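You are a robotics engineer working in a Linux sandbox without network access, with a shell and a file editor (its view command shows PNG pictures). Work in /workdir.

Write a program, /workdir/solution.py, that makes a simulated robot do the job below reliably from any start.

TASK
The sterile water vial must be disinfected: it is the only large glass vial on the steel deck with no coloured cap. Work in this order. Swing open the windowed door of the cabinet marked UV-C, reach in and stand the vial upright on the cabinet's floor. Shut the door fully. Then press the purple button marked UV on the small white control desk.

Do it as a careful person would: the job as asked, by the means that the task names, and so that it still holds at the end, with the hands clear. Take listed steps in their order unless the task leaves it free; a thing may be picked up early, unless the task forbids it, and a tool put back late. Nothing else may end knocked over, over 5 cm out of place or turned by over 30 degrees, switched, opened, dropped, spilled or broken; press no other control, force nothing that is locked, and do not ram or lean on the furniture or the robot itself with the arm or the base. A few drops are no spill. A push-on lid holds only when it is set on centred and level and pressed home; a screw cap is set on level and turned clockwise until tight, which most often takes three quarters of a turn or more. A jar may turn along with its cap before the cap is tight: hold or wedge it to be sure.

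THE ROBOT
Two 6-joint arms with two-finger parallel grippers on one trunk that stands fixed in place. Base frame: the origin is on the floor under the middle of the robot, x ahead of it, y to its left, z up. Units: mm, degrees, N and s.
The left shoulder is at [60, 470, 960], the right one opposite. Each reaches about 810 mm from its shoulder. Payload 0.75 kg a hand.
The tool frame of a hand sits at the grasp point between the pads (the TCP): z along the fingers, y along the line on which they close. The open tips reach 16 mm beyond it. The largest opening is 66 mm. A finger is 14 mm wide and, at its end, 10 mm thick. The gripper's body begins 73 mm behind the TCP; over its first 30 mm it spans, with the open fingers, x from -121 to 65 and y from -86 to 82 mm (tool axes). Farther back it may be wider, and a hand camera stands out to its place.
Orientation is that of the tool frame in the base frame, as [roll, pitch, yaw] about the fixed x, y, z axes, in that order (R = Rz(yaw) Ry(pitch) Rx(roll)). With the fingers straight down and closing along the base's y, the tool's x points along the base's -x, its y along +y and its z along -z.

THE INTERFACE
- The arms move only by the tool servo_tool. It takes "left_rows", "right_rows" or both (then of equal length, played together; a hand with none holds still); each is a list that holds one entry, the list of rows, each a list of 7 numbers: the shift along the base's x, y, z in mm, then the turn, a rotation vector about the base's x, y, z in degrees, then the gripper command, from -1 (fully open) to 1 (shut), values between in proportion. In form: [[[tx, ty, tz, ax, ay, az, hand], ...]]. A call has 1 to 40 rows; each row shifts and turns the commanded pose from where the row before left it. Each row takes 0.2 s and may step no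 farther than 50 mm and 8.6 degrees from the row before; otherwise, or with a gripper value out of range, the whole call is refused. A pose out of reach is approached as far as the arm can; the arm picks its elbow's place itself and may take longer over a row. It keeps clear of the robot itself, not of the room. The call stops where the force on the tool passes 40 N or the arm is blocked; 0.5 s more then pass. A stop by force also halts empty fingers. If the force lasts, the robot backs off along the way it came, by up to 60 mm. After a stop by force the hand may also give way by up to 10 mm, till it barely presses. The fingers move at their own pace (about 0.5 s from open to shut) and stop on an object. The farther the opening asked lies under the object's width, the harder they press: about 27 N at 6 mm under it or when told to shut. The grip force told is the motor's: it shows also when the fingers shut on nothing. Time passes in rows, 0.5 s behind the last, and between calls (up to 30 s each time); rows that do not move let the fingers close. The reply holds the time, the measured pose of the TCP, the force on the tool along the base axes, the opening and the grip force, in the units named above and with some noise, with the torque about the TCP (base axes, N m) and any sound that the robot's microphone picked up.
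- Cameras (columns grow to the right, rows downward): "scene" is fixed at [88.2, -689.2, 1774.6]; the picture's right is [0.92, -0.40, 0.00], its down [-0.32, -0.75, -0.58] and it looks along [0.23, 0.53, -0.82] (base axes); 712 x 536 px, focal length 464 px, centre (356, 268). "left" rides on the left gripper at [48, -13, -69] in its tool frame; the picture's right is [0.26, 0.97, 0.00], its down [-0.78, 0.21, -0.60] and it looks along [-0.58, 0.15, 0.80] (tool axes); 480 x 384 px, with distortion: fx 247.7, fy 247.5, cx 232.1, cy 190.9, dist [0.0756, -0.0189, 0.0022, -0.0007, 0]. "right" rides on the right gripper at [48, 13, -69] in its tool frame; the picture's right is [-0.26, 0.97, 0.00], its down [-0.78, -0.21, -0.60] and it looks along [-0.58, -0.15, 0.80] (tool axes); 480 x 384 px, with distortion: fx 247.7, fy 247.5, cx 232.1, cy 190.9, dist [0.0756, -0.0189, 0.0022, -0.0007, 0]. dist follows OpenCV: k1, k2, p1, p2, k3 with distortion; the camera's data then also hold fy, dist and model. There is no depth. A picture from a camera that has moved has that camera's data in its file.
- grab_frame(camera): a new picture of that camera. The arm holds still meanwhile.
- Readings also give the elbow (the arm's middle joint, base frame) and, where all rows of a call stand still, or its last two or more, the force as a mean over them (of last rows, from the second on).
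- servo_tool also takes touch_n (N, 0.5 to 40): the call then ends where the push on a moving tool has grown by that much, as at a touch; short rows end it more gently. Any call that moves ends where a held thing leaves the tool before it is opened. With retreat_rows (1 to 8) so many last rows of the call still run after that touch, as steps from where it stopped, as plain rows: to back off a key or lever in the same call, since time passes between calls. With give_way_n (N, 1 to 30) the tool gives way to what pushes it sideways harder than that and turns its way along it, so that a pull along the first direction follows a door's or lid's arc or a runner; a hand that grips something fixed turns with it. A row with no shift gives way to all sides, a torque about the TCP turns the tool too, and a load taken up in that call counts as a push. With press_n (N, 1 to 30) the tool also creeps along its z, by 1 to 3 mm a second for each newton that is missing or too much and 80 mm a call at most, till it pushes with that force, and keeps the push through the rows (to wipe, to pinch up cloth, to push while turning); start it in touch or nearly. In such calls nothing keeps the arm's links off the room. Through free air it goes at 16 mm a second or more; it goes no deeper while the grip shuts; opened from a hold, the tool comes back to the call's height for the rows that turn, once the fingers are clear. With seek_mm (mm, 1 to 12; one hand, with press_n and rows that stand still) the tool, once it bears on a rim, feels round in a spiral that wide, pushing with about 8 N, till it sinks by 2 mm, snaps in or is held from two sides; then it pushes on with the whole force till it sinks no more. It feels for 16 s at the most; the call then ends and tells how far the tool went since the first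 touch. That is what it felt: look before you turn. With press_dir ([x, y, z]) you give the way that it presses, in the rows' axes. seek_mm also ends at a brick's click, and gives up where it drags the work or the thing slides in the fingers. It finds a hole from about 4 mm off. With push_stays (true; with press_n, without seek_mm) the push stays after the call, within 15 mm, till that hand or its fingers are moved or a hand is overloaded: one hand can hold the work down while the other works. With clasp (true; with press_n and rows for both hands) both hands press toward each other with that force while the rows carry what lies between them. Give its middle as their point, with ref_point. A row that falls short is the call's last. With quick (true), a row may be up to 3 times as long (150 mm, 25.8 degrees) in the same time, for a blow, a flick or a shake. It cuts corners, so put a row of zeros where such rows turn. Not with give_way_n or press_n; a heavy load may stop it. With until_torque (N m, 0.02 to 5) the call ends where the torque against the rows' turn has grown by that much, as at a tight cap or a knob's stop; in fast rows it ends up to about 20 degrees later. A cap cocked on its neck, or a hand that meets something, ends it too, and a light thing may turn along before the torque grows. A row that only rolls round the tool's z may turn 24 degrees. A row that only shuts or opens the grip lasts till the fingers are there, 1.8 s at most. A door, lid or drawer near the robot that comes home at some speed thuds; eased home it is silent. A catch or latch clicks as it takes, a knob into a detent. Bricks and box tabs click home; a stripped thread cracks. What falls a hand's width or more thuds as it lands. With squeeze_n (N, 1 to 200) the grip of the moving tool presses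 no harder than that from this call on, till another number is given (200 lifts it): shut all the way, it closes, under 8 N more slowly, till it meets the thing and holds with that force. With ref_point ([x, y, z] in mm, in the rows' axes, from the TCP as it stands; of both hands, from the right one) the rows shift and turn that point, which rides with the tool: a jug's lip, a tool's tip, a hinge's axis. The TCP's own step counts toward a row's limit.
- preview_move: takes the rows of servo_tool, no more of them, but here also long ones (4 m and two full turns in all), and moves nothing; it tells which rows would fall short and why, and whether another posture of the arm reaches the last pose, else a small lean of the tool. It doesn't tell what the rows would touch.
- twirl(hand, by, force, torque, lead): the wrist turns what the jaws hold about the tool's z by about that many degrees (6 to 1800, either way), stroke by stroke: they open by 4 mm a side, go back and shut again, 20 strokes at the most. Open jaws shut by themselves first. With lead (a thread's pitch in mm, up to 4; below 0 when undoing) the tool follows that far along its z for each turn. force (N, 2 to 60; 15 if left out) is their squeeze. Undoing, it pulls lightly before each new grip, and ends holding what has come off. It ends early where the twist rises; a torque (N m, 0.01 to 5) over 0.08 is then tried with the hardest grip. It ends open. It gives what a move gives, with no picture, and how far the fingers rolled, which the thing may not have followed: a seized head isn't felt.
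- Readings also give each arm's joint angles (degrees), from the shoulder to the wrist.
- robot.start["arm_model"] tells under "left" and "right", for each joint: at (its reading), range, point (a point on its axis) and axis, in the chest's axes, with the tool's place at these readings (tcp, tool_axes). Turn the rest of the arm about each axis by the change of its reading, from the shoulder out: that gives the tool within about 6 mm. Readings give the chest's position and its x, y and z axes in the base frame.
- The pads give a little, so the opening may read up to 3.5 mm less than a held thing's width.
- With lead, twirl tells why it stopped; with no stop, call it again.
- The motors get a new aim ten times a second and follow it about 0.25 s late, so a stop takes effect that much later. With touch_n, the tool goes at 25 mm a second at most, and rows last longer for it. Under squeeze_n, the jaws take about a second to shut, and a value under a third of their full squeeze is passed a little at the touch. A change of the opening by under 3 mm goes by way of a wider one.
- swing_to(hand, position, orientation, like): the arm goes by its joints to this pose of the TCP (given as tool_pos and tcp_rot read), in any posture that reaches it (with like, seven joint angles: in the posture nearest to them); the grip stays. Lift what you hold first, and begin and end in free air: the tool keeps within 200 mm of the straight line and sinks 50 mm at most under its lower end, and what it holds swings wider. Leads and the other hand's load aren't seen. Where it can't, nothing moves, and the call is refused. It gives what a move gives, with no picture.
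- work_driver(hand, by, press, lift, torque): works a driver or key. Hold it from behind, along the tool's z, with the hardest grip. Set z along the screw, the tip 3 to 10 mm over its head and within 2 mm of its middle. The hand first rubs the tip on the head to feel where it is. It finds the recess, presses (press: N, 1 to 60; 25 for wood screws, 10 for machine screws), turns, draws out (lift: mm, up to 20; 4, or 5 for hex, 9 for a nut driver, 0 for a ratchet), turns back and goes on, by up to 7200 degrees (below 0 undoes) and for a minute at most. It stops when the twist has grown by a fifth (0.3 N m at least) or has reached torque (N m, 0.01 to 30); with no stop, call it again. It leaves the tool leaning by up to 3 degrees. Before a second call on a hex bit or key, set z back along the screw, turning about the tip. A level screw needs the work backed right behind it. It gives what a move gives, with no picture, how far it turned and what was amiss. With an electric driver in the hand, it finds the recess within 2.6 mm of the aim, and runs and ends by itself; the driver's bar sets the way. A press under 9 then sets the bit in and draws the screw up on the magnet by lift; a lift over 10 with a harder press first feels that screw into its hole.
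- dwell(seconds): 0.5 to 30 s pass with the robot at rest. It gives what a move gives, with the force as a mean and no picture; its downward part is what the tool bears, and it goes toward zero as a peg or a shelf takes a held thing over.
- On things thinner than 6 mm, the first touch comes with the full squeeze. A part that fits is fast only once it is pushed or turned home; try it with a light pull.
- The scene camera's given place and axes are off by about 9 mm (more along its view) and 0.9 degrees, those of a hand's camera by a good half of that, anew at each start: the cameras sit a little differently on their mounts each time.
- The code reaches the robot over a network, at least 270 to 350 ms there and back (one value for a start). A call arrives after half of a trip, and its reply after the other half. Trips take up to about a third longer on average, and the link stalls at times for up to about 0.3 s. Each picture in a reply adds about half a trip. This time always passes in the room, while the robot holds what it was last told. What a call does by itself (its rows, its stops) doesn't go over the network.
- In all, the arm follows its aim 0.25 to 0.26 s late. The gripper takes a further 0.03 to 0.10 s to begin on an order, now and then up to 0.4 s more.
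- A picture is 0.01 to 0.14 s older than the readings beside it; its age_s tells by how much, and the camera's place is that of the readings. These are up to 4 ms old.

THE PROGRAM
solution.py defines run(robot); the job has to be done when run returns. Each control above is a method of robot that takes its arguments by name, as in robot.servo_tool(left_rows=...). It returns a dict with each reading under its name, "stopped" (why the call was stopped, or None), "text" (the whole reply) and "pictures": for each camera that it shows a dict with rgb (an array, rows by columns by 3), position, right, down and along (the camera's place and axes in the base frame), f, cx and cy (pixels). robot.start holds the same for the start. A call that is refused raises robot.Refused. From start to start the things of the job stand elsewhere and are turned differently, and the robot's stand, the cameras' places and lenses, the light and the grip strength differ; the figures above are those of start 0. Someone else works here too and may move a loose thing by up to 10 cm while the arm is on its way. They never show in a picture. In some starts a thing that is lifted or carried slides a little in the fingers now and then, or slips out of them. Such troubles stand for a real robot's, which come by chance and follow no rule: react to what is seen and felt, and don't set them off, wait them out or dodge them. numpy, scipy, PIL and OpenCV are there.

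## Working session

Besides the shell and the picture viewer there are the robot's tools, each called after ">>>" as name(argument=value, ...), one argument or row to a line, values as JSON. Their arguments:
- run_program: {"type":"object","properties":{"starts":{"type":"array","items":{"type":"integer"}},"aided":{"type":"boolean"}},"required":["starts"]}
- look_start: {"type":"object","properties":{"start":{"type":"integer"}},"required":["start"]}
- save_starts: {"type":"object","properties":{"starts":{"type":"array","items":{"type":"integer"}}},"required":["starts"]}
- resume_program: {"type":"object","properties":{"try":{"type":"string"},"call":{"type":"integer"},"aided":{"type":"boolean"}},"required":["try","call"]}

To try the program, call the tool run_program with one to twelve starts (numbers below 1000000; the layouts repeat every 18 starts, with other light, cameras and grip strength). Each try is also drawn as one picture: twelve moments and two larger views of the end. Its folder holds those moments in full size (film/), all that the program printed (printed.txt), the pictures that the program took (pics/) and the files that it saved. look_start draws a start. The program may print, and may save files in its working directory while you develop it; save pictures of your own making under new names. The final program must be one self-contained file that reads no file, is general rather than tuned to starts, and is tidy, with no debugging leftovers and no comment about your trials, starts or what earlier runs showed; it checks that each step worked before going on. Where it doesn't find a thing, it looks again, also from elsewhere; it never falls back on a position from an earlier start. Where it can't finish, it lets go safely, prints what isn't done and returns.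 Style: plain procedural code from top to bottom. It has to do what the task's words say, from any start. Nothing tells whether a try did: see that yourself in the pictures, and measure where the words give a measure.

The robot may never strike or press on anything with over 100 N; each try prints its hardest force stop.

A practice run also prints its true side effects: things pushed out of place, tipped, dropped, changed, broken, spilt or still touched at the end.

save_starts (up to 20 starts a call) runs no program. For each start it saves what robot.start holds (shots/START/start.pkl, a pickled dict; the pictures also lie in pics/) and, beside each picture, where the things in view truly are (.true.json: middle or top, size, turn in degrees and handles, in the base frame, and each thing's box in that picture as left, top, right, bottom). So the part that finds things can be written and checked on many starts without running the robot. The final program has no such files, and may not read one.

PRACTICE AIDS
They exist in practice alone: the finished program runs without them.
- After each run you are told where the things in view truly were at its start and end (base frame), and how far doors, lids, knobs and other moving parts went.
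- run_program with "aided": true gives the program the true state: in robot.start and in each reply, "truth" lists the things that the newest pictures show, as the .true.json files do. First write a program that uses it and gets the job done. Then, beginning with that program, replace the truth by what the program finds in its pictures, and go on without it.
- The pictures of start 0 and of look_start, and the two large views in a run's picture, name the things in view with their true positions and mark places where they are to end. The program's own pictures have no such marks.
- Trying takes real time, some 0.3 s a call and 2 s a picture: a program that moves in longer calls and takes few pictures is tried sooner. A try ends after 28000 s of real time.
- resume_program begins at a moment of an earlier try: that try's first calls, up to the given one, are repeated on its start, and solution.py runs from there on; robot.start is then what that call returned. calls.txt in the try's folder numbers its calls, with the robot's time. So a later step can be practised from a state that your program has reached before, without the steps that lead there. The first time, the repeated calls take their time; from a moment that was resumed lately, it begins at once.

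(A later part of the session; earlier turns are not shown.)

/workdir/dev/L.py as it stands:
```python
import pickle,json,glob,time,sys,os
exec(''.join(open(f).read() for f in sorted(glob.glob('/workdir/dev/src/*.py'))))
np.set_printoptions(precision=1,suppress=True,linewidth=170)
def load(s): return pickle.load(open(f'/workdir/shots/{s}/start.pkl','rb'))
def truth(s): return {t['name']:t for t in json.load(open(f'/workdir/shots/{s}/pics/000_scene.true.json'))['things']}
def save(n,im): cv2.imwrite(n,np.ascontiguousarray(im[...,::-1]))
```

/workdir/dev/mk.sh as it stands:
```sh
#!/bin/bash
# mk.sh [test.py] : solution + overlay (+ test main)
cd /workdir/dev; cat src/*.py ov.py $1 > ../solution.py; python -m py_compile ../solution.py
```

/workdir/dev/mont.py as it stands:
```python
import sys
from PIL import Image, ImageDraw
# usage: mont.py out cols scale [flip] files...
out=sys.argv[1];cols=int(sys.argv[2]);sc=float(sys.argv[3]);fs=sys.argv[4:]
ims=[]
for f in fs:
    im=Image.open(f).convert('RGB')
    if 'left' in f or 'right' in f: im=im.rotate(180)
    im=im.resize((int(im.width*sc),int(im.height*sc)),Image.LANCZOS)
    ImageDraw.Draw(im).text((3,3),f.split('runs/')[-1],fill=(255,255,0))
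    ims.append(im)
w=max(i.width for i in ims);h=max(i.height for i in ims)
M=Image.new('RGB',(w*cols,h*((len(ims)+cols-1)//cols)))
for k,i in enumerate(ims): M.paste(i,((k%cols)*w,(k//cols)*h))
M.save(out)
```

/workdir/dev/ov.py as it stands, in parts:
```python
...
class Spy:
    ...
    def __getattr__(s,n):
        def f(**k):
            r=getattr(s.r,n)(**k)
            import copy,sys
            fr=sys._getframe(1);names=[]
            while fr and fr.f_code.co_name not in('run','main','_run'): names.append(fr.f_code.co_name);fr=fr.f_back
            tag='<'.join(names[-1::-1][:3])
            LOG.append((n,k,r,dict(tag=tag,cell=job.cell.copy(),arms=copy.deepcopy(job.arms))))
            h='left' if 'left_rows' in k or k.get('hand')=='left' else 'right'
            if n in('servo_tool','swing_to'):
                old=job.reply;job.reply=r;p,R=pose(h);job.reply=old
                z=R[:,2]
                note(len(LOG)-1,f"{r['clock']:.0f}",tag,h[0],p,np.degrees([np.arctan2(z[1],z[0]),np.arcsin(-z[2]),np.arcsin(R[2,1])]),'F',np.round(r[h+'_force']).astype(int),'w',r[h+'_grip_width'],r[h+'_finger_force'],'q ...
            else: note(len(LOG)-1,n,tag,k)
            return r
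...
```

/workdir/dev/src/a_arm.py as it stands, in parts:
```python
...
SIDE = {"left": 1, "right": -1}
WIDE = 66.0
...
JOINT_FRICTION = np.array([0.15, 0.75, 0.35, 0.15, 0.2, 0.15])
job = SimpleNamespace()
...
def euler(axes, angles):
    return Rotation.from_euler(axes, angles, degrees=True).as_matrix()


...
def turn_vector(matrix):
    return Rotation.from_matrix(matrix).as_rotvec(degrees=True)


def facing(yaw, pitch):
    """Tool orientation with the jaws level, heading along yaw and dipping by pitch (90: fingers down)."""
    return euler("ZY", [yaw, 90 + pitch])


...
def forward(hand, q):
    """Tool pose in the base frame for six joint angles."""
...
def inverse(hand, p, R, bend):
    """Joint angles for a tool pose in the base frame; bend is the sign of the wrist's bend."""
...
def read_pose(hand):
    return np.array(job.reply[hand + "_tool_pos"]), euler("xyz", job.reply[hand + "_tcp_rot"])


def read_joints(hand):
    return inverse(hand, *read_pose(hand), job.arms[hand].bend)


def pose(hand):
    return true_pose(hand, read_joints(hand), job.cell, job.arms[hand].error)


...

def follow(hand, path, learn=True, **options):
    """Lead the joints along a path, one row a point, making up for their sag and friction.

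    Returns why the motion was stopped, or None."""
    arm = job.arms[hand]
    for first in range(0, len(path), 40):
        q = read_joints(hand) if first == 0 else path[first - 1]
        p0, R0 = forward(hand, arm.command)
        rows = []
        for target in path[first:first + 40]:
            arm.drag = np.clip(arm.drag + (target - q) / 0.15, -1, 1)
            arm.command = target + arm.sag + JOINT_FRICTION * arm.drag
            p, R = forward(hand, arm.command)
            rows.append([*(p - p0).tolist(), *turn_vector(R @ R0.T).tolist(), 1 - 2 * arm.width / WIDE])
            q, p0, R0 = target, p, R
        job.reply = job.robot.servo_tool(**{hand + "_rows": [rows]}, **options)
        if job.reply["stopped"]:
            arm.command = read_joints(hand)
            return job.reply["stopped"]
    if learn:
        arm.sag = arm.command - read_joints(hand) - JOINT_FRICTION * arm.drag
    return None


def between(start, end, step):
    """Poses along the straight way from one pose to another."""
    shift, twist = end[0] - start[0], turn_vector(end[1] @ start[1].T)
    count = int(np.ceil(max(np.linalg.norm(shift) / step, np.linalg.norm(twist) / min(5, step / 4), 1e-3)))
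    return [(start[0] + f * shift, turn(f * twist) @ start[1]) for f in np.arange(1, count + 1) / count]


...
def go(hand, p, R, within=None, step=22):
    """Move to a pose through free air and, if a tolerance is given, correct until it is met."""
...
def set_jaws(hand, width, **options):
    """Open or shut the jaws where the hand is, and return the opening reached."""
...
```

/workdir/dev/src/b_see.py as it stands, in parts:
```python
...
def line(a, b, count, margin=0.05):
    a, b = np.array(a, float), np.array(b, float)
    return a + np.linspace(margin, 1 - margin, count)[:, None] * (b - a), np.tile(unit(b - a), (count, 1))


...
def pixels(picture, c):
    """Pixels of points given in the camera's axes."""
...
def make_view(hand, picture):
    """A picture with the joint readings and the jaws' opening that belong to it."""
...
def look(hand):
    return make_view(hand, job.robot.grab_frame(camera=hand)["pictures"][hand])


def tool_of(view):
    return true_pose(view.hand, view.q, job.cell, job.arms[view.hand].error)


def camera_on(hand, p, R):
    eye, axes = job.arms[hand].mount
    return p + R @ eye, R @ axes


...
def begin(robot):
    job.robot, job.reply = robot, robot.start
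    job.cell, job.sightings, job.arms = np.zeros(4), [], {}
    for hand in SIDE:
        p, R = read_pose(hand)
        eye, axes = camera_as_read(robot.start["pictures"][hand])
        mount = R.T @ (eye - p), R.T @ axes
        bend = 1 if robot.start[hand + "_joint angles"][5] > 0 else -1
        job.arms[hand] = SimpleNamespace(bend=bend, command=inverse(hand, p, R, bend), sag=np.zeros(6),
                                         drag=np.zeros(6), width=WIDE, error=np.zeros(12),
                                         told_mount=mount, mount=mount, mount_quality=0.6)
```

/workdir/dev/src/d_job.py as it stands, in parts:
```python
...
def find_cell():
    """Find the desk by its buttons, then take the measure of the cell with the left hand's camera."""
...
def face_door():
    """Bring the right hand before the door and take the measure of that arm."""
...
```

```bash
cd /workdir; cat runs/007_start6/out.txt; ls runs/007_start6/pics/*.png | tail -12
```

```text
   cal left True moved [18.6  9.5  2.1] [-2.3  2.5  0.8] cell [ 490.9 -138.2   -2.4   -0.3] err [-0.7  0.1  0.1  3.4  0.4  0.9 -0.   0.1 -0.  -0.   0.  -0.1] mq 0.93
1 2 find_cell<go<glide l [-201.4  420.8 1089.7] [ 0.3 80.   0.1] F [ 9 -7  7] w 66.0 0.0 q [ 44 -17 103 -10  86  42] 
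2 grab_frame find_cell<look {'camera': 'left'}
   cal left True moved [2.1 2.  1.6] [-0.3  0.5  0.2] cell [ 485.1 -141.3   -3.4   -0.4] err [-0.7 -0.1  0.1  4.1  0.7  1.  -0.1  0.  -0.   0.2 -0.  -0.2] mq 0.93
3 6 find_cell<go<glide l [-201.9  330.4 1038.5] [-20.3  50.7  -0.1] F [ 1 -1  7] w 66.0 0.0 q [ 66 -17 122 -39  50  60] 
4 grab_frame find_cell<look {'camera': 'left'}
   cal left True moved [0.4 0.6 0.5] [0.1 0.1 0.1] cell [ 484.4 -142.1   -3.6   -0.5] err [-0.8 -0.1  0.1  4.2  0.7  0.8 -0.2  0.1 -0.   0.  -0.2 -0.4] mq 0.93
5 8 find_cell<go<glide l [-160.6  251.2  995.5] [-14.8  44.7   0.2] F [-4 12  0] w 66.0 0.1 q [ 69   3 112 -55  46  82] 
6 grab_frame find_cell<look {'camera': 'left'}
   cal left True moved [-0.6  0.2 -0.3] [-0. -0.  0.] cell [ 484.7 -142.    -3.6   -0.4] err [-0.7 -0.   0.   4.3  0.8  0.9 -0.2 -0.1 -0.  -0.2  0.4 -0.7] mq 0.93
7 12 go<glide<follow l [-201.6  437.9 1094.2] [-5.5 79.8 -0.9] F [ 0 -2 -9] w 66.0 0.0 q [ 42 -20 105 -10  86  40] 
8 16 face_door<go<glide r [-171.9 -258.9 1104.1] [-89.2  89.6  -0.4] F [ 1 -1 -8] w 65.9 0.0 q [ 16 -18 101   0  97   2] 
9 grab_frame face_door<look {'camera': 'right'}
10 20 face_door<swing r [-151.3  -57.9 1093.7] [44.6  2.7 -0.1] F [9 9 0] w 65.9 0.1 q [ 45 -24 146   2 -29  -2] 
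11 22 face_door<go<glide r [-201.4  146.  1045.8] [24.2 34.7 -1. ] F [ -1 -16  -3] w 65.9 0.2 q [ 80  13  92 122 -53 -97] 
12 grab_frame face_door<look {'camera': 'right'}
   cal right True moved [ -6.4 -21.4  -8. ] [ 0.7  4.8 -3.9] cell [ 498.5 -129.9   -3.2    0.9] err [-1.7 -0.9  0.5  5.4 -0.2 -0.9 -0.2  0.  -0.   0.3 -1.6 -0.7] mq 0.94
13 26 face_door<go<glide r [-198.9  189.3 1018.4] [20.  40.  -0.1] F [ -2 -21  -4] w 65.9 0.0 q [  80   28   74  125  -58 -102] 
14 grab_frame face_door<look {'camera': 'right'}
   cal right True moved [-1.3 -0.7 -0.4] [-0. -0.  0.] cell [ 495.3 -130.8   -3.     0.6] err [-1.2 -0.7  0.3  5.2 -1.  -0.4 -0.3  0.1 -0.   0.7 -2.8 -0.7] mq 0.94
15 28 face_door<go<glide r [-169.3  208.2  980.2] [19.4 30.4 -0.1] F [-2 -4  4] w 65.9 0.1 q [ 80  35  74 109 -53 -88] 
16 grab_frame face_door<look {'camera': 'right'}
   cal right True moved [-0.5 -0.4  0.3] [-0.  0. -0.] cell [ 496.  -130.    -2.4    0.6] err [-1.1 -0.7  0.2  5.3 -1.  -0.3 -0.3  0.  -0.  -1.2 -3.4 -0.8] mq 0.94
17 31 take_handle<go<glide r [-84.8 242.7 947.6] [19.9  9.6  0.1] F [ -6 -20   4] w 43.8 0.0 q [ 74  51  64  77 -51 -66] 
18 32 take_handle<go<glide r [-88.2 244.9 949. ] [19.7 10.2 -0.4] F [ -4 -17   1] w 43.8 0.1 q [ 74  52  63  79 -51 -67] 
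19 34 take_handle<go<glide r [-54.9 255.5 945.9] [20.2  9.8  0.3] F [-10 -25   4] w 43.8 0.1 q [ 71  56  54  80 -48 -71] 
20 35 take_handle<go<glide r [-37.2 263.9 939.7] [20.3  9.7 -0. ] F [-11 -24   4] w 43.8 0.0 q [ 70  61  46  82 -46 -76] 
21 37 take_handle<set_jaws r [-37.1 264.2 939.5] [20.3  9.9 -0.1] F [-10 -24   5] w 10.0 29.0 q [ 70  61  46  83 -46 -76] 
handle True
22 grab_frame look {'camera': 'right'}
23 grab_frame  {'camera': 'scene'}
24 39 swing_door<glide<follow r [-46.2 262.2 939.1] [22.7 10.1 -0.2] F [11 27 -5] w 10.0 29.7 q [ 70  58  52  80 -44 -72] 
25 41 swing_door<glide<follow r [-72.9 256.6 938.6] [27.6 10.  -0.2] F [ 8 22 -6] w 10.0 29.5 q [ 71  52  65  70 -42 -62] 
26 44 swing_door<glide<follow r [-159.6  212.3  938.2] [49.2 10.  -0.1] F [  5  17 -12] w 10.0 29.3 q [ 71  34 101  29 -38 -24] 
27 46 swing_door<glide<follow r [-234.9  122.2  938.1] [74.2 10.3 -0.3] F [  4  16 -17] w 10.0 29.5 q [ 63  19 130 -22 -48   9] 
28 50 swing_door<glide<follow r [-263.5    8.9  938.4] [99.8 10.8 -0.1] F [ 10  10 -22] w 10.0 29.1 q [ 38  13 141 -76 -68  25] 
29 grab_frame  {'camera': 'scene'}
{'name': 'ultraviolet cabinet door', 'centre': [347.0, -105.0, 930.0], 'handles': [[227.0, -124.0, 930.0]], 'moves': 'turns', 'axis': [0.0, 0.0, 1.0], 'pivot': [494.0, -135.0, 0.0], 'now': 80.8, 'shut_open': [0.0, 120.0]}
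30 52 go<glide<follow l [-200.2  330.5 1038.9] [-19.7  50.2   0.3] F [1 0 6] w 66.0 0.1 q [ 66 -17 122 -40  50  61] 
31 grab_frame look {'camera': 'left'}
32 55 go<glide<follow l [-157.7  248.8  996.6] [-19.8  45.2   0.4] F [-5 12  0] w 66.0 0.1 q [ 67   2 113 -53  41  75] 
33 56 go<glide<follow l [-159.2  249.3 1000.4] [-19.8  44.7  -0.1] F [  8 -13  -2] w 66.0 0.0 q [ 67   1 113 -53  42  76] 
34 grab_frame look {'camera': 'left'}
35 58 go<glide<follow l [-121.4  222.6  957.4] [-15.1  45.1   0.1] F [-7 10  2] w 66.0 0.0 q [ 65  13 106 -57  40  82] 
36 grab_frame look {'camera': 'left'}
37 61 go<glide<follow l [-108.9  200.5  921.2] [-9.8 24.6  0.1] F [-3 12  3] w 66.0 0.0 q [ 70  26 107 -95  51 126] 
38 grab_frame look {'camera': 'left'}
39 64 go<glide<follow l [-61.7 187.7 919.7] [-11.6  55.3  -0.8] F [-9 15 -1] w 66.0 0.1 q [ 58  29  84 -38  46  65] 
40 grab_frame look {'camera': 'left'}
41 grab_frame  {'camera': 'scene'}
42 68 go<glide<follow l [-158.3  248.3 1002.5] [-19.5  44.8   0.2] F [  7 -13  -1] w 66.0 0.0 q [ 67   1 112 -53  42  75] 
43 70 go<glide<follow l [-200.4  440.5 1094.7] [-2.8 79.9 -0.4] F [ 0 -2 -8] w 66.0 0.1 q [ 42 -19 105 -10  86  39] 
44 74 swing_door<glide<follow r [-199.8  174.6  938.4] [59.8 10.3 -0.2] F [ -4 -18   0] w 10.0 29.0 q [ 70  26 116   8 -41  -8] 
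45 78 swing_door<glide<follow r [-82.2 253.3 938.7] [30.7  9.8  0.2] F [ -8 -25   0] w 10.0 28.9 q [ 71  49  70  65 -40 -56] 
46 80 swing_door<glide<follow r [-48.  262.8 939.1] [22.9 10.3  0.2] F [ -9 -30   1] w 10.0 28.8 q [ 70  58  53  79 -44 -72] 
47 81 swing_door<glide<follow r [-38.1 264.6 939.3] [20.3 10.1  0.2] F [-10 -27   0] w 10.0 29.5 q [ 70  61  46  83 -46 -76]  heard: click
48 82 swing_door<glide<follow r [-37.7 264.7 938.9] [19.   9.8 -0.1] F [ 3 18  0] w 10.0 29.0 q [ 70  62  44  84 -48 -78] stopped in row 2 (right hand): the force on the tool passed its limit at 40 N (the readings are from after the stop); the commanded pose is now the measured one
stop stopped in row 2 (right hand): the force on the tool passed its limit at 40 N (the readings are from after the stop); the commanded pose is now the measured one
49 84 set_jaws r [-38.9 266.  935.1] [19.6 10.5  0. ] F [ 6 18 -3] w 43.8 0.0 q [ 70  62  44  85 -47 -78] 
50 86 go<glide<follow r [-105.8  246.   976.4] [20.7  9.6  1.7] F [ 5 22 -6] w 43.8 0.0 q [ 76  48  65  80 -52 -67] 
51 88 set_jaws r [-105.8  246.2  976.9] [20.7  9.6  1.6] F [ 4  9 -6] w 65.8 0.2 q [ 76  48  65  80 -52 -67] 
52 90 go<glide<follow r [-169.6  210.3  981.8] [19.5 29.8 -0.2] F [ 5 22 -4] w 65.8 0.1 q [ 80  35  74 109 -53 -88] 
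53 grab_frame look {'camera': 'right'}
   cal right True moved [-0.2 -0.2  0.1] [-0.  0. -0.] cell [ 496.4 -129.6   -2.     0.7] err [-1.  -0.6  0.2  5.4 -1.  -0.4 -0.3 -0.  -0.  -2.  -3.7 -0.8] mq 0.94
runs/007_start6/pics/018_right.png
runs/007_start6/pics/020_right.png
runs/007_start6/pics/027_right.png
runs/007_start6/pics/029_scene.png
runs/007_start6/pics/037_scene.png
runs/007_start6/pics/039_left.png
runs/007_start6/pics/043_left.png
runs/007_start6/pics/045_left.png
runs/007_start6/pics/048_left.png
runs/007_start6/pics/050_left.png
runs/007_start6/pics/051_scene.png
runs/007_start6/pics/067_right.png
```

```bash
cd /workdir/dev; cat > e2.py <<'EOF'
from L import *
LOG=pickle.load(open(sys.argv[1]+'/log.pkl','rb'))
for i,(n,k,r,s) in enumerate(LOG):
    if 'right_rows' in k or k.get('hand')=='right':
        a=s['arms']['right'];p=np.array(r['right_tool_pos']);R=euler('xyz',r['right_tcp_rot']);q=inverse('right',p,R,a.bend)
        print(i,'sag',a.sag,'cmd-q',a.command-q,'drag',a.drag,forward('right',a.command)[0]-p)
print(LOG[48][2]['text']);print(LOG[10][2]['text'])
EOF
python e2.py ../runs/007_start6; cd ..; python dev/mont.py /tmp/m.png 3 1.0 runs/007_start6/pics/{027_right,039_left,043_left,045_left,048_left,050_left}.png
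```

```text
8 sag [0. 0. 0. 0. 0. 0.] cmd-q [-0.2 -1.  -0.   0.5  0.  -0.3] drag [ 1.  -1.  -1.   0.6  1.   1. ] [-2.6  0.1  4.7]
10 sag [-0.3 -0.2  0.3  0.4 -0.2 -0.5] cmd-q [-29.7   5.3 -45.2  -2.6 126.4   3.6] drag [ 1.  -1.  -1.   0.6  1.   1. ] [ -24.8 -200.8   15.1]
11 sag [-0.3 -0.2  0.3  0.4 -0.2 -0.5] cmd-q [-0.5  0.8 -1.4  1.8 -0.1 -1.5] drag [ 1.  1. -1.  1. -1. -1.] [ 2.8  2.7 -1.4]
13 sag [-0.7  0.  -1.1  1.6  0.1 -1.3] cmd-q [-0.4  0.8 -1.8  1.9 -0.5 -1.5] drag [ 1.  1. -1.  1. -1. -1.] [ 1.6  2.9 -1. ]
15 sag [-0.5  0.1 -1.5  1.7 -0.3 -1.3] cmd-q [-0.6  0.9 -1.   0.9  0.4 -0.6] drag [-1.   1.   0.8 -1.   1.   1. ] [ 4.8  1.5 -5. ]
17 sag [-0.4  0.1 -1.3  1.   0.2 -0.8] cmd-q [-0.2  0.8 -2.3  2.   0.  -2. ] drag [-1.  1. -1. -1. -1.  1.] [4.6 1.7 1.9]
18 sag [-0.1  0.  -1.9  2.2  0.2 -2.1] cmd-q [-0.1  0.1 -2.   1.9  0.4 -1.6] drag [ 1.   0.3 -1.   1.  -1.  -1. ] [1.8 3.5 8.4]
19 sag [-0.2 -0.2 -1.7  1.7  0.5 -1.5] cmd-q [-0.2  1.2 -3.   2.7  0.5 -2.7] drag [-1.  1. -1.  1.  1. -1.] [4.1 3.6 1.1]
20 sag [-0.1  0.4 -2.7  2.5  0.3 -2.6] cmd-q [-0.3  1.4 -4.   3.7  0.4 -3.8] drag [-1.  1. -1.  1.  1. -1.] [5.2 3.  2.5]
21 sag [-0.2  0.7 -3.7  3.6  0.2 -3.7] cmd-q [-0.3  1.4 -3.8  3.3  0.3 -3.4] drag [-1.  1. -1.  1.  1. -1.] [5.  2.8 2.7]
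24 sag [-0.2  0.7 -3.7  3.6  0.2 -3.7] cmd-q [ 0.2 -0.8 -2.   2.7  0.4 -2.4] drag [ 1. -1.  1. -1.  1.  1.] [-1.2  4.4 18.8]
25 sag [ 0.1 -0.1 -2.3  2.8  0.2 -2.6] cmd-q [ 0.  -1.2 -1.7  2.4  1.  -2.2] drag [ 1. -1.  1. -1.  1.  1.] [ 0.4  4.4 21. ]
26 sag [-0.1 -0.5 -2.   2.6  0.8 -2.4] cmd-q [-0.2 -2.  -0.7  1.2  0.7 -1.2] drag [-1. -1.  1. -1. -1.  1.] [ 4.5  1.1 24. ]
27 sag [-0.1 -1.3 -1.1  1.4  0.9 -1.4] cmd-q [-0.4 -2.4 -0.6 -0.   0.6 -0.2] drag [-1. -1.  1. -1. -1.  1.] [ 5.6  2.  22.9]
28 sag [-0.3 -1.7 -1.   0.1  0.8 -0.3] cmd-q [ 0.1 -2.4 -0.4  0.7 -0.  -0.5] drag [-1. -1.  1. -1. -1.  1.] [ 4.1  3.3 16.9]
44 sag [ 0.3 -1.7 -0.8  0.9  0.2 -0.6] cmd-q [ 0.2 -0.5 -2.3  0.6  0.8 -0.4] drag [ 1.  1. -1.  1.  1. -1.] [ 2.7 10.3 17.8]
45 sag [ 0.1 -1.2 -2.   0.4  0.6 -0.3] cmd-q [ 0.  -0.3 -3.3  2.3  0.1 -2.3] drag [-1.  1. -1.  1. -1. -1.] [ 4.1  6.5 23.7]
46 sag [ 0.2 -1.  -3.   2.2  0.3 -2.1] cmd-q [ 0.1 -0.8 -2.3  1.5 -0.  -1.5] drag [-1.  1. -1.  1. -1. -1.] [ 0.8  4.  24.5]
47 sag [ 0.3 -1.6 -2.   1.3  0.2 -1.4] cmd-q [-0.  -0.5 -3.1  1.9 -0.2 -2.3] drag [-1.  1. -1.  1. -1. -1.] [ 2.7  2.9 25.7]
48 sag [ 0.1 -1.3 -2.8  1.7 -0.  -2.2] cmd-q [-0.7  0.9 -6.6  3.8  0.  -5.1] drag [-1.  1. -1.  1. -1. -1.] [11.5  2.2 27.5]
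49 sag [ 0.1 -1.3 -2.8  1.7 -0.  -2.2] cmd-q [ 0.   0.  -0.4 -0.4 -0.7  0. ] drag [-1.  1. -1.  1. -1. -1.] [ 1.2 -1.2  3.9]
50 sag [ 0.1 -1.3 -2.8  1.7 -0.  -2.2] cmd-q [ 0.2 -1.2  0.3 -0.4 -1.   0.4] drag [ 1. -1.  1. -1. -1.  1.] [-1.  -2.7 13.6]
51 sag [ 0.  -0.4 -0.  -0.2 -0.8  0.3] cmd-q [ 0.2 -1.1  0.4 -0.4 -1.   0.6] drag [ 1. -1.  1. -1. -1.  1.] [-1.  -2.8 13.1]
52 sag [ 0.  -0.4 -0.  -0.2 -0.8  0.3] cmd-q [ 0.1 -1.4  1.  -0.2 -0.4  0.4] drag [ 1. -1.  1.  1. -1. -1.] [-1.2 -4.2  8.5]
clock: 82.0
left_tool_pos: [297.9, 307.1, 1095.5]
left_tcp_rot: [177.8, 13.6, 177.5]
left_force: [3.2, -1.8, 4.4]
left_moment: [0.16, 0.29, 0.05]
left_grip_width: 66.0
left_finger_force: 0.0
left_joint angles: [41.5, -19.6, 0.0, 104.4, -10.2, 86.0, 39.1]
left_elbow: [27.4, 499.2, 1265.3]
right_tool_pos: [442.5, 152.1, 941.1]
right_tcp_rot: [-152.9, 82.7, -130.4]
right_force: [3.3, 18.3, -0.2]
right_moment: [-0.07, 0.03, -0.66]
right_grip_width: 10.0
right_finger_force: 29.0
right_joint angles: [70.0, 62.4, 0.0, 43.6, 84.2, -47.7, -77.7]
right_elbow: [159.3, -195.8, 1046.4]
right joints allow a turn about the tool's z of: [250.0, -90.0]
chest position: [-0.1, -0.4, 960.1]
chest axes: [[1.0, 0.0, 0.0002], [0.0, 1.0, 0.0002], [-0.0002, -0.0002, 1.0]]
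stops so far: 1, the hardest at 40 N
stopped in row 2 (right hand): the force on the tool passed its limit at 40 N (the readings are from after the stop); the commanded pose is now the measured one
clock: 19.5
left_tool_pos: [296.3, 303.9, 1094.8]
left_tcp_rot: [178.3, 13.6, 177.4]
left_force: [1.4, -2.7, -4.0]
left_moment: [-0.12, -0.27, 0.02]
left_grip_width: 66.0
left_finger_force: 0.0
left_joint angles: [41.9, -19.6, 0.0, 104.6, -9.9, 85.6, 39.4]
left_elbow: [28.2, 499.6, 1261.8]
right_tool_pos: [333.0, -198.7, 1090.1]
right_tcp_rot: [-176.9, 87.3, -132.7]
right_force: [9.1, 8.9, 0.4]
right_moment: [-0.26, 0.34, -0.03]
right_grip_width: 65.9
right_finger_force: 0.1
right_joint angles: [45.4, -24.3, 0.0, 146.2, 2.5, -29.1, -2.3]
right_elbow: [12.6, -519.1, 1258.5]
chest position: [0.1, -0.2, 960.1]
chest axes: [[1.0, 0.0, 0.0], [0.0, 1.0, 0.0], [0.0, 0.0, 1.0]]
```

View /tmp/m.png

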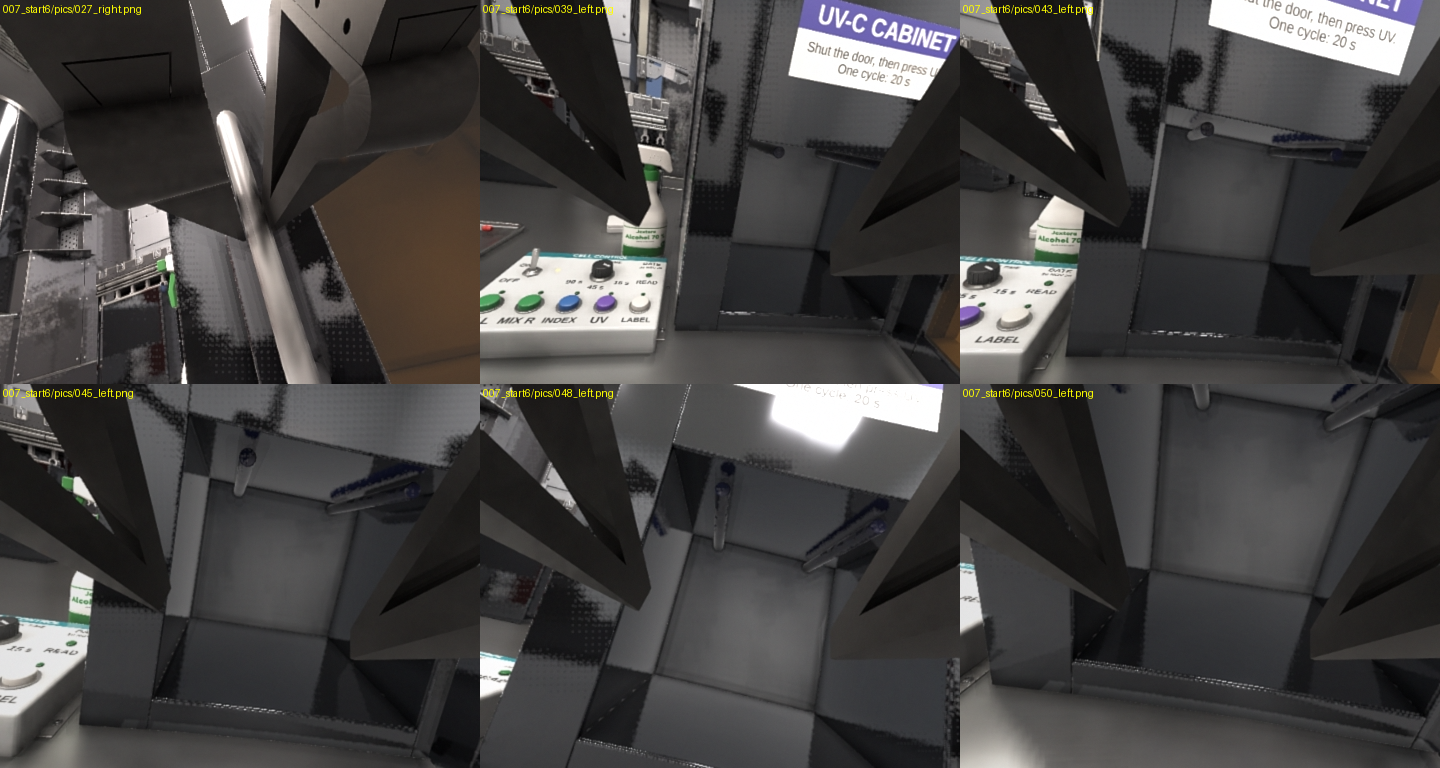

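View /workdir/runs/007_start6/pics/051_scene.png

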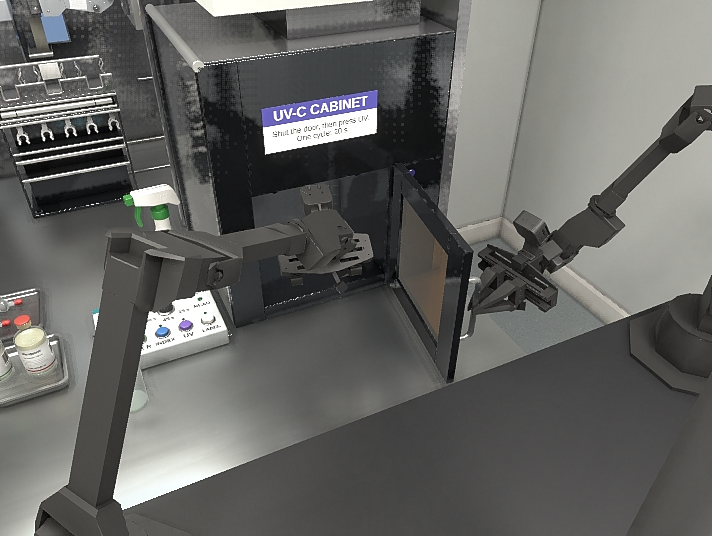

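```bash
cd /workdir/dev; cat >> L.py <<'EOF'
def restore(LOG,i,final=True):
    """job state at log entry i (with the last calibration)"""
    s=LOG[i][3];job.cell=(LOG[-1][3] if final else s)['cell'];job.arms=s['arms']
    if final:
        for h in SIDE:
            for k in('error','mount'): setattr(job.arms[h],k,getattr(LOG[-1][3]['arms'][h],k))
    job.reply=[e[2] for e in LOG[:i+1] if 'clock' in e[2] and 'left_tool_pos' in e[2]][-1]
def view_at(LOG,i,final=True):
    restore(LOG,i,final);h=LOG[i][1]['camera'];mq=job.arms[h].mount_quality;job.arms[h].mount_quality=1
    return make_view(h,LOG[i][2]['pictures'][h])
def ortho(v,o,ex,ey,w,h,res=2,gam=.6):
    eye,axes=camera_on(v.hand,*tool_of(v));a,b=np.meshgrid(np.arange(0,w,1/res),np.arange(0,h,1/res))
    X=np.array(o,float)+a[...,None]*ex+b[...,None]*ey;uv=pixels(v.picture,(X-eye)@axes).astype(np.float32)
    return (255*(cv2.remap(v.picture['rgb'],uv[...,0],uv[...,1],cv2.INTER_CUBIC)/255.)**gam).astype(np.uint8)
def overlay(v,P,sc=2,gam=.6,col=(255,255,0),im=None,r=1):
    eye,axes=camera_on(v.hand,*tool_of(v));uv=pixels(v.picture,(np.array(P,float)-eye)@axes)
    if im is None: im=cv2.resize((255*(v.picture['rgb']/255.)**gam).astype(np.uint8),None,fx=sc,fy=sc,interpolation=cv2.INTER_CUBIC)
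    for u in uv:
        if abs(u).max()<1500: cv2.circle(im,tuple(((u*sc+(sc-1)/2)*16).astype(int)),int(16*r),col,-1,cv2.LINE_AA,4)
    return im
EOF
cat > e3.py <<'EOF'
from L import *
LOG=pickle.load(open('../runs/007_start6/log.pkl','rb'));ims=[]
for i in(36,38):
    v=view_at(LOG,i);c=[(15,15,810),(15,275,810),(15,275,1050),(15,15,1050)];P=[line(c[k],c[(k+1)%4],25)[0] for k in range(4)]
    c=[(227,15,810),(227,275,810),(227,275,1050),(227,15,1050)];P+=[line(c[k],c[(k+1)%4],15)[0] for k in range(4)]
    im=overlay(v,np.vstack(P),sc=1.6)
    P=[line((50,y,1030),(200,y,1030),6,0)[0] for y in(65,225)]
    ims.append(overlay(v,np.vstack(P),sc=1.6,im=im,col=(255,0,0),r=1.5)[::-1,::-1])
save('/tmp/m.png',np.hstack(ims))
EOF
python e3.py
```

```text
(no output)
```

View /tmp/m.png

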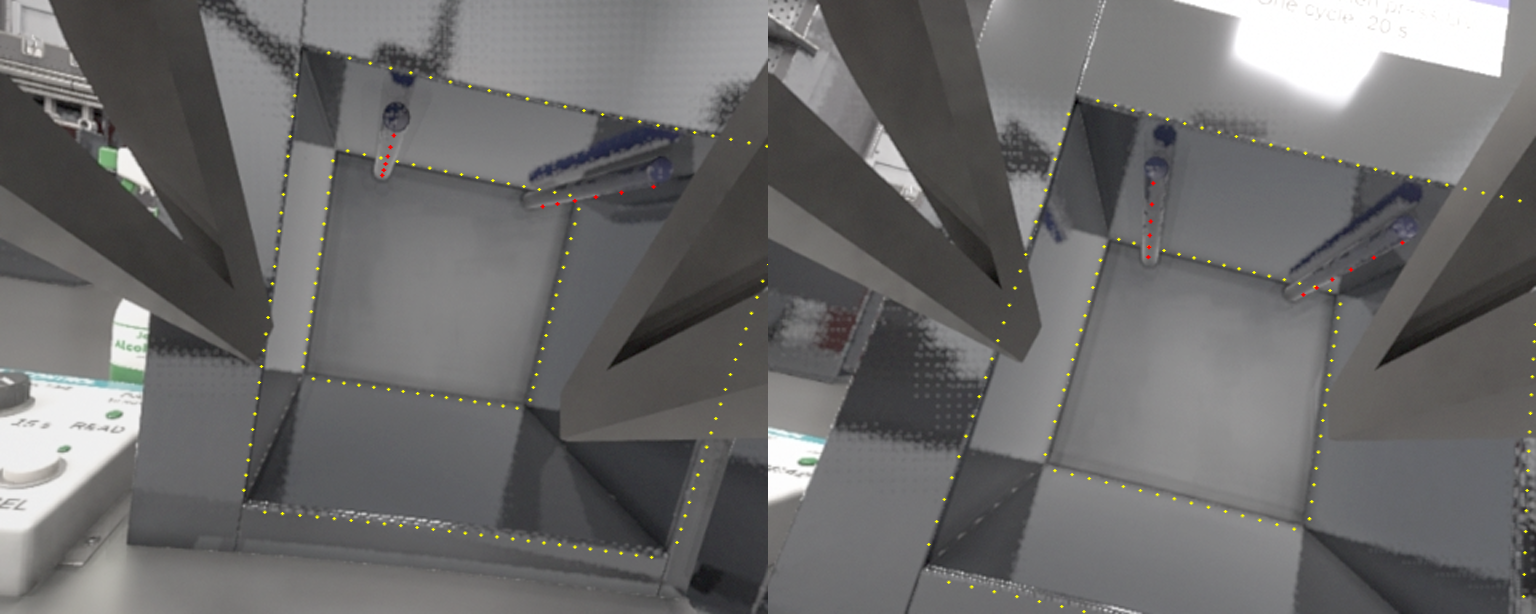

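View /workdir/runs/007_start6/film.png

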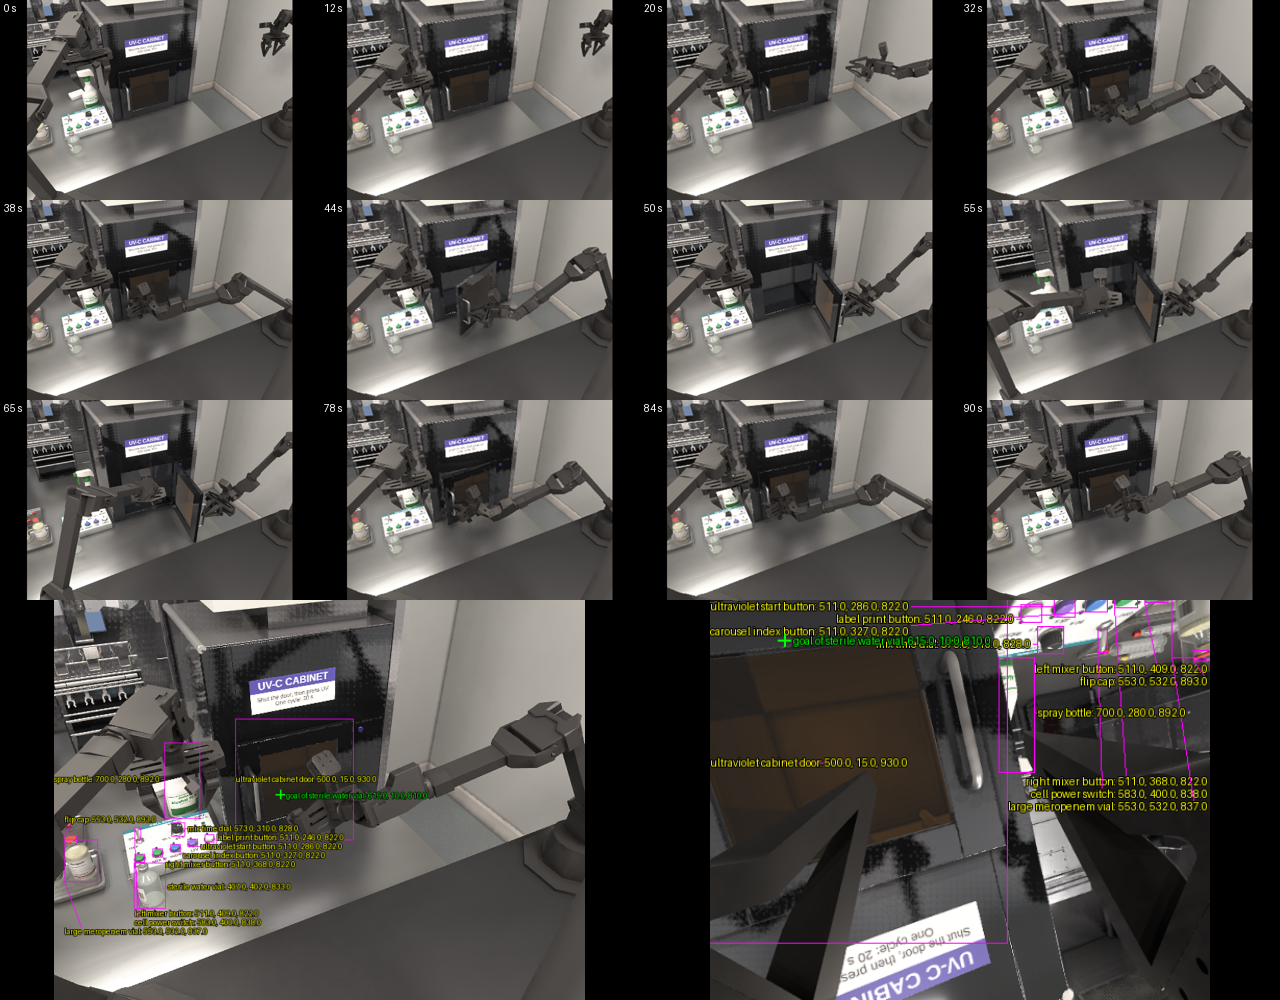

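```bash
cd /workdir/dev; ls ../runs/007_start6/film; python - <<'EOF'
from L import *
LOG=pickle.load(open('../runs/007_start6/log.pkl','rb'))
for i in (36,41): print([t for t in LOG[i][2]['truth'] if 'floor' in t['name']])
EOF
```

```text
00_0s.png
01_12s.png
02_20s.png
03_32s.png
04_38s.png
05_44s.png
06_50s.png
07_55s.png
08_65s.png
09_78s.png
10_84s.png
11_90s.png
[{'name': 'UV cabinet floor', 'top': [615.0, 10.0, 810.0], 'size': [230.0, 180.0], 'yaw': -90.0}]
[{'name': 'UV cabinet floor', 'top': [615.0, 10.0, 810.0], 'size': [230.0, 180.0], 'yaw': -90.0}]
```

```bash
cd /workdir/dev
python - <<'EOF'
s=open('src/a_arm.py').read()
old=s[s.index('def follow('):s.index('def between(')]
new='''def follow(hand, path, learn=True, **options):
    """Lead the joints along a path, one row a point, making up for their friction and for the tool's lag.

    The lag is measured anew unless learn is off, as it should be in contact. Returns why the motion was
    stopped, or None."""
    arm = job.arms[hand]
    for first in range(0, len(path), 40):
        q = read_joints(hand) if first == 0 else path[first - 1]
        rows = []
        for target in path[first:first + 40]:
            arm.drag = np.clip(arm.drag + (target - q) / 0.15, -1, 1)
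            p, R = forward(hand, target + JOINT_FRICTION * arm.drag)
            p, R = p + arm.lag[0], arm.lag[1] @ R
            rows.append([*(p - arm.command[0]).tolist(), *turn_vector(R @ arm.command[1].T).tolist(),
                         1 - 2 * arm.width / WIDE])
            q, arm.command = target, (p, R)
        job.reply = job.robot.servo_tool(**{hand + "_rows": [rows]}, **options)
        if job.reply["stopped"]:
            arm.command = read_pose(hand)
            return job.reply["stopped"]
    if learn:
        p, R = forward(hand, read_joints(hand) + JOINT_FRICTION * arm.drag)
        arm.lag = arm.command[0] - p, arm.command[1] @ R.T
    return None


'''
s=s.replace(old,new).replace('''    arm.command = read_joints(hand)
    if job.reply["stopped"] or''','''    arm.command = read_pose(hand)
    if job.reply["stopped"] or''')
open('src/a_arm.py','w').write(s)
s=open('src/b_see.py').read()
s=s.replace('command=inverse(hand, p, R, bend), sag=np.zeros(6),','command=(p, R), lag=(np.zeros(3), np.eye(3)),')
open('src/b_see.py','w').write(s)
s=open('ov.py').read()
s=s.replace("r['stopped'] or ''","'lag',job.arms[h].lag[0].round().astype(int),(r['stopped'] or '')[:90]")
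open('ov.py','w').write(s)
EOF
cat > u2.py <<'EOF'
def main(robot):
    begin(robot);find_cell()
    go('left',(-200,440,1090),facing(0,80))
    face_door()
    go('right',(-200,150,1050),facing(25,35))
    go('right',(-215,120,990),facing(80,37))
    go('left',(-110,400,1020),facing(0,20));look('right')
    set_jaws('left',49)
    go('left',(-110,400,1020),facing(0,20)@euler('z',-90));look('right')
    go('left',(-110,400,1060),facing(0,20)@euler('z',-45))
    go('left',(-110,400,1020),facing(0,20));look('right')
    go('left',(-110,400,1060),facing(0,20)@euler('z',45))
    go('left',(-110,400,1060),facing(0,20)@euler('z',90));look('right')
    set_jaws('left',66);look('right')
EOF
./mk.sh u2.py
```

```text
(no output)
```

>>> run_program(
  starts=[4],
  aided=true,
)

```text
start 4: the program ran to its end; ended at 57 s after 31 calls; force stops 0; side effects: none; picture: runs/008_start4/film.png
truly, at the start (base frame, mm): ultraviolet cabinet door middle [500.0, -135.0, 930.0], turned to 0.0 degrees (shut 0.0, open 120.0); sterile water vial middle [446.0, 241.0, 833.0], turned 21.0 degrees; ultraviolet start button middle [511.0, 137.0, 822.0], slid to -0.0 (shut 0.0, open 4.0); label print button middle [511.0, 96.0, 822.0], slid to -0.0 (shut 0.0, open 4.0); carousel index button middle [511.0, 177.0, 822.0], slid to -0.0 (shut 0.0, open 4.0); right mixer button middle [511.0, 218.0, 822.0], slid to -0.0 (shut 0.0, open 4.0); left mixer button middle [511.0, 259.0, 822.0], slid to -0.0 (shut 0.0, open 4.0); mix time dial middle [573.0, 160.0, 828.0], turned to -60.0 degrees (shut -60.0, open 60.0); cell power switch middle [583.0, 250.0, 838.0], turned to 22.0 degrees (shut -22.0, open 22.0); spray bottle trigger middle [695.0, 160.0, 960.0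], turned to -0.0 degrees (shut 0.0, open 20.0); flip cap middle [553.0, 382.0, 893.0], turned -96.0 degrees
truly, at the end (base frame, mm): ultraviolet cabinet door middle [500.0, -135.0, 930.0], turned to 0.0 degrees (shut 0.0, open 120.0); sterile water vial middle [446.0, 241.0, 833.0], turned 21.0 degrees; ultraviolet start button middle [511.0, 137.0, 822.0], slid to -0.0 (shut 0.0, open 4.0); label print button middle [511.0, 96.0, 822.0], slid to -0.0 (shut 0.0, open 4.0); carousel index button middle [511.0, 177.0, 822.0], slid to -0.0 (shut 0.0, open 4.0); right mixer button middle [511.0, 218.0, 822.0], slid to -0.0 (shut 0.0, open 4.0); mix time dial middle [573.0, 160.0, 828.0], turned to -60.0 degrees (shut -60.0, open 60.0); left mixer button middle [511.0, 259.0, 822.0], slid to -0.0 (shut 0.0, open 4.0); cell power switch middle [583.0, 250.0, 838.0], turned to 22.0 degrees (shut -22.0, open 22.0); spray bottle trigger middle [695.0, 160.0, 960.0], turned to -0.0 degrees (shut 0.0, open 20.0); flip cap middle [553.0, 382.0, 893.0], turned -96.0 degrees; spray bottle middle [700.0, 130.0, 892.0], turned -80.0 degrees; large meropenem vial middle [553.0, 382.0, 837.0], turned -96.0 degrees; flip cap middle [564.0, 450.0, 893.0], turned -111.0 degrees; large ampicillin vial middle [564.0, 450.0, 837.0], turned -111.0 degrees
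truly, parts that move: ultraviolet cabinet door turns from 0 (shut) to 120 (open) degrees: 0 at the start, 0 to 0 on the way, 0 at the end; ultraviolet start button slides from 0 (shut) to 4 (open) mm: -0 at the start, -0 to -0 on the way, -0 at the end; label print button slides from 0 (shut) to 4 (open) mm: -0 at the start, -0 to -0 on the way, -0 at the end; carousel index button slides from 0 (shut) to 4 (open) mm: -0 at the start, -0 to -0 on the way, -0 at the end; right mixer button slides from 0 (shut) to 4 (open) mm: -0 at the start, -0 to -0 on the way, -0 at the end; left mixer button slides from 0 (shut) to 4 (open) mm: -0 at the start, -0 to -0 on the way, -0 at the end; mix time dial turns from -60 (shut) to 60 (open) degrees: -60 at the start, -60 to -60 on the way, -60 at the end; cell power switch turns from -22 (shut) to 22 (open) degrees: 22 at the start, 22 to 22 on the way, 22 at the end
```

```bash
cd /workdir/dev; cut -c1-170 ../runs/008_start4/out.txt | tail -28; cat > e4.py <<'EOF'
from L import *
LOG=pickle.load(open('../runs/008_start4/log.pkl','rb'));ims=[]
I=[i for i,e in enumerate(LOG) if e[0]=='grab_frame'][-5:]
for i in (I[0],I[1],I[3],I[4]):
    v=view_at(LOG,i);p,R=pose('left')
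    side=abs(R[1,1])>.7;ex=R[:,2];ey=R[:,0] if side else R[:,1]
    im=np.ascontiguousarray(ortho(v,p-240*ex-140*ey,ex,ey,280,260,2.4,.5));ov=im.copy()
    for k in range(0,281,20):
        cv2.line(ov,(int(k*2.4),0),(int(k*2.4),700),(255,255,0));cv2.line(ov,(0,int(k*2.4)),(700,int(k*2.4)),(255,255,0))
    im=cv2.addWeighted(im,.85,ov,.15,0)
    for k in range(0,281,20): cv2.putText(im,str(k-240),(int(k*2.4)-12,10),0,.35,(255,60,60));cv2.putText(im,str(k-140),(0,int(k*2.4)+3),0,.35,(255,60,60))
    ims.append(im);print((camera_on('right',*tool_of(v))[0]-p)@R)
save('/tmp/m.png',np.vstack([np.hstack(ims[:2]),np.hstack(ims[2:])]))
EOF
python e4.py
```

```text
7 12 go<glide<follow l [-199.8  437.5 1091.1] [ 3.6 80.3  0.5] F [ 3 -4 -5] w 65.9 0.0 q [58  4 81 -9 90 59] lag [ 1 -1  5] 
8 15 face_door<go<glide r [-182.6 -115.2 1104.4] [120.8  89.3   0.7] F [12  5  7] w 66.3 0.0 q [ 15 -18 101   1  98   0] lag [0 0 0] 
9 grab_frame face_door<look {'camera': 'right'}
10 19 face_door<swing r [-158.7   86.7 1091. ] [44.9  3.   0. ] F [11  9  0] w 66.3 0.0 q [ 45 -24 146   0 -29   0] lag [ 1  0 -3] 
11 22 face_door<go<glide r [-203.8  147.  1048.8] [24.3 33.9 -1.5] F [ -2 -12  -4] w 66.3 0.0 q [ 74 -12 123 117 -45 -95] lag [ 1  0 -3] 
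12 grab_frame face_door<look {'camera': 'right'}
   cal right True moved [-2.9 16.1  7.9] [ 0.2 -3.8  2.7] cell [ 490.1 -287.2   -1.6   -0.2] err [ 1.8  0.7 -0.4 -5.1  0.2  2.   0.2 -0.1  0.1  0.2  1.2  0.7] mq 0.94
13 25 face_door<go<glide r [-199.8  190.3 1018.7] [19.4 40.  -0.3] F [ -4 -12  -4] w 66.3 0.1 q [ 73  -1 114 130 -50 -96] lag [ 5  3 -2] 
14 grab_frame face_door<look {'camera': 'right'}
   cal right True moved [0.7 0.1 0.9] [ 0.1 -0.  -0.1] cell [ 490.2 -288.    -2.4   -0.1] err [ 1.5  0.5 -0.  -5.4  0.7  2.2  0.2 -0.   0.1  0.2  2.1 -0.2] mq 0.94
15 28 face_door<go<glide r [-170.5  209.   981.4] [20.4 30.1  0.1] F [-1  2  6] w 66.3 0.0 q [ 72   7 117 105 -45 -72] lag [5 3 0] 
16 grab_frame face_door<look {'camera': 'right'}
   cal right True moved [ 0.5 -0.7  0.8] [-0.1 -0.  -0.2] cell [ 491.1 -288.5   -2.9   -0.1] err [ 1.3  0.2  0.2 -4.7  0.7  1.6  0.2 -0.4  0.  -1.1  2.8  0.7] mq 0.94
17 30 go<glide<follow r [-199.   151.6 1050.7] [24.7 34.9  0.2] F [ 5 13  0] w 66.3 0.1 q [ 71 -13 122 125 -45 -99] lag [ 5  4 -2] 
18 33 go<glide<follow r [-206.7  135.6 1021.4] [52.5 35.8  0.7] F [ 7 10  1] w 66.3 0.1 q [  54  -20  134  174  -12 -168] lag [ 4  2 -2] 
19 36 go<glide<follow l [-111.4  402.1 1021.9] [-1.  19.3 -0.2] F [ 2 -1  5] w 65.9 0.0 q [ 69  11 110 -83  61 117] lag [1 2 4] 
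20 grab_frame look {'camera': 'right'}
21 39 set_jaws l [-111.4  402.3 1021.3] [-1.  19.3 -0.1] F [0 1 3] w 49.0 0.1 q [ 69  11 110 -84  61 117] lag [ 2 -1  2] 
22 42 go<glide<follow l [-108.9  400.5 1022.4] [  1.3  19.7 -53.7] F [-2 12  0] w 49.0 0.0 q [ 69  13 108 -82  63 175] lag [ 2 -1  2] 
23 grab_frame look {'camera': 'right'}
24 44 go<glide<follow l [-109.9  399.3 1057.7] [  0.3  19.3 -41.9] F [ 0  0 -8] w 49.0 0.1 q [ 69   9 106 -80  63 155] lag [ 1 -1 -1] 
25 48 go<glide<follow l [-110.1  400.6 1023.4] [-1.7 20.2 -0.7] F [-1 -2  5] w 49.0 0.0 q [ 69  11 110 -83  60 116] lag [ 1 -1  1] 
26 grab_frame look {'camera': 'right'}
27 51 go<glide<follow l [-109.2  398.6 1057.6] [ 0.5 21.7 41.5] F [ 1  1 -8] w 49.0 0.0 q [ 69   9 104 -76  63  61] lag [ 1 -1 -2] 
28 54 go<glide<follow l [-111.2  402.1 1063.7] [ 1.5 20.7 69.3] F [ 0 -4 -1] w 49.0 0.2 q [ 70   9 103 -76  65  16] lag [0 0 0] 
29 grab_frame look {'camera': 'right'}
30 56 set_jaws l [-111.4  401.2 1063.9] [ 1.3 20.8 69.2] F [ 1 -5 -1] w 66.2 0.2 q [ 70   9 103 -76  65  16] lag [ 1 -2 -3] 
31 grab_frame look {'camera': 'right'}
[  53.  -327.4 -147.8]
[ 304.  -115.7 -161.9]
[-322.3  -95.7 -145.5]
[-322.1  -96.3 -143.9]
```

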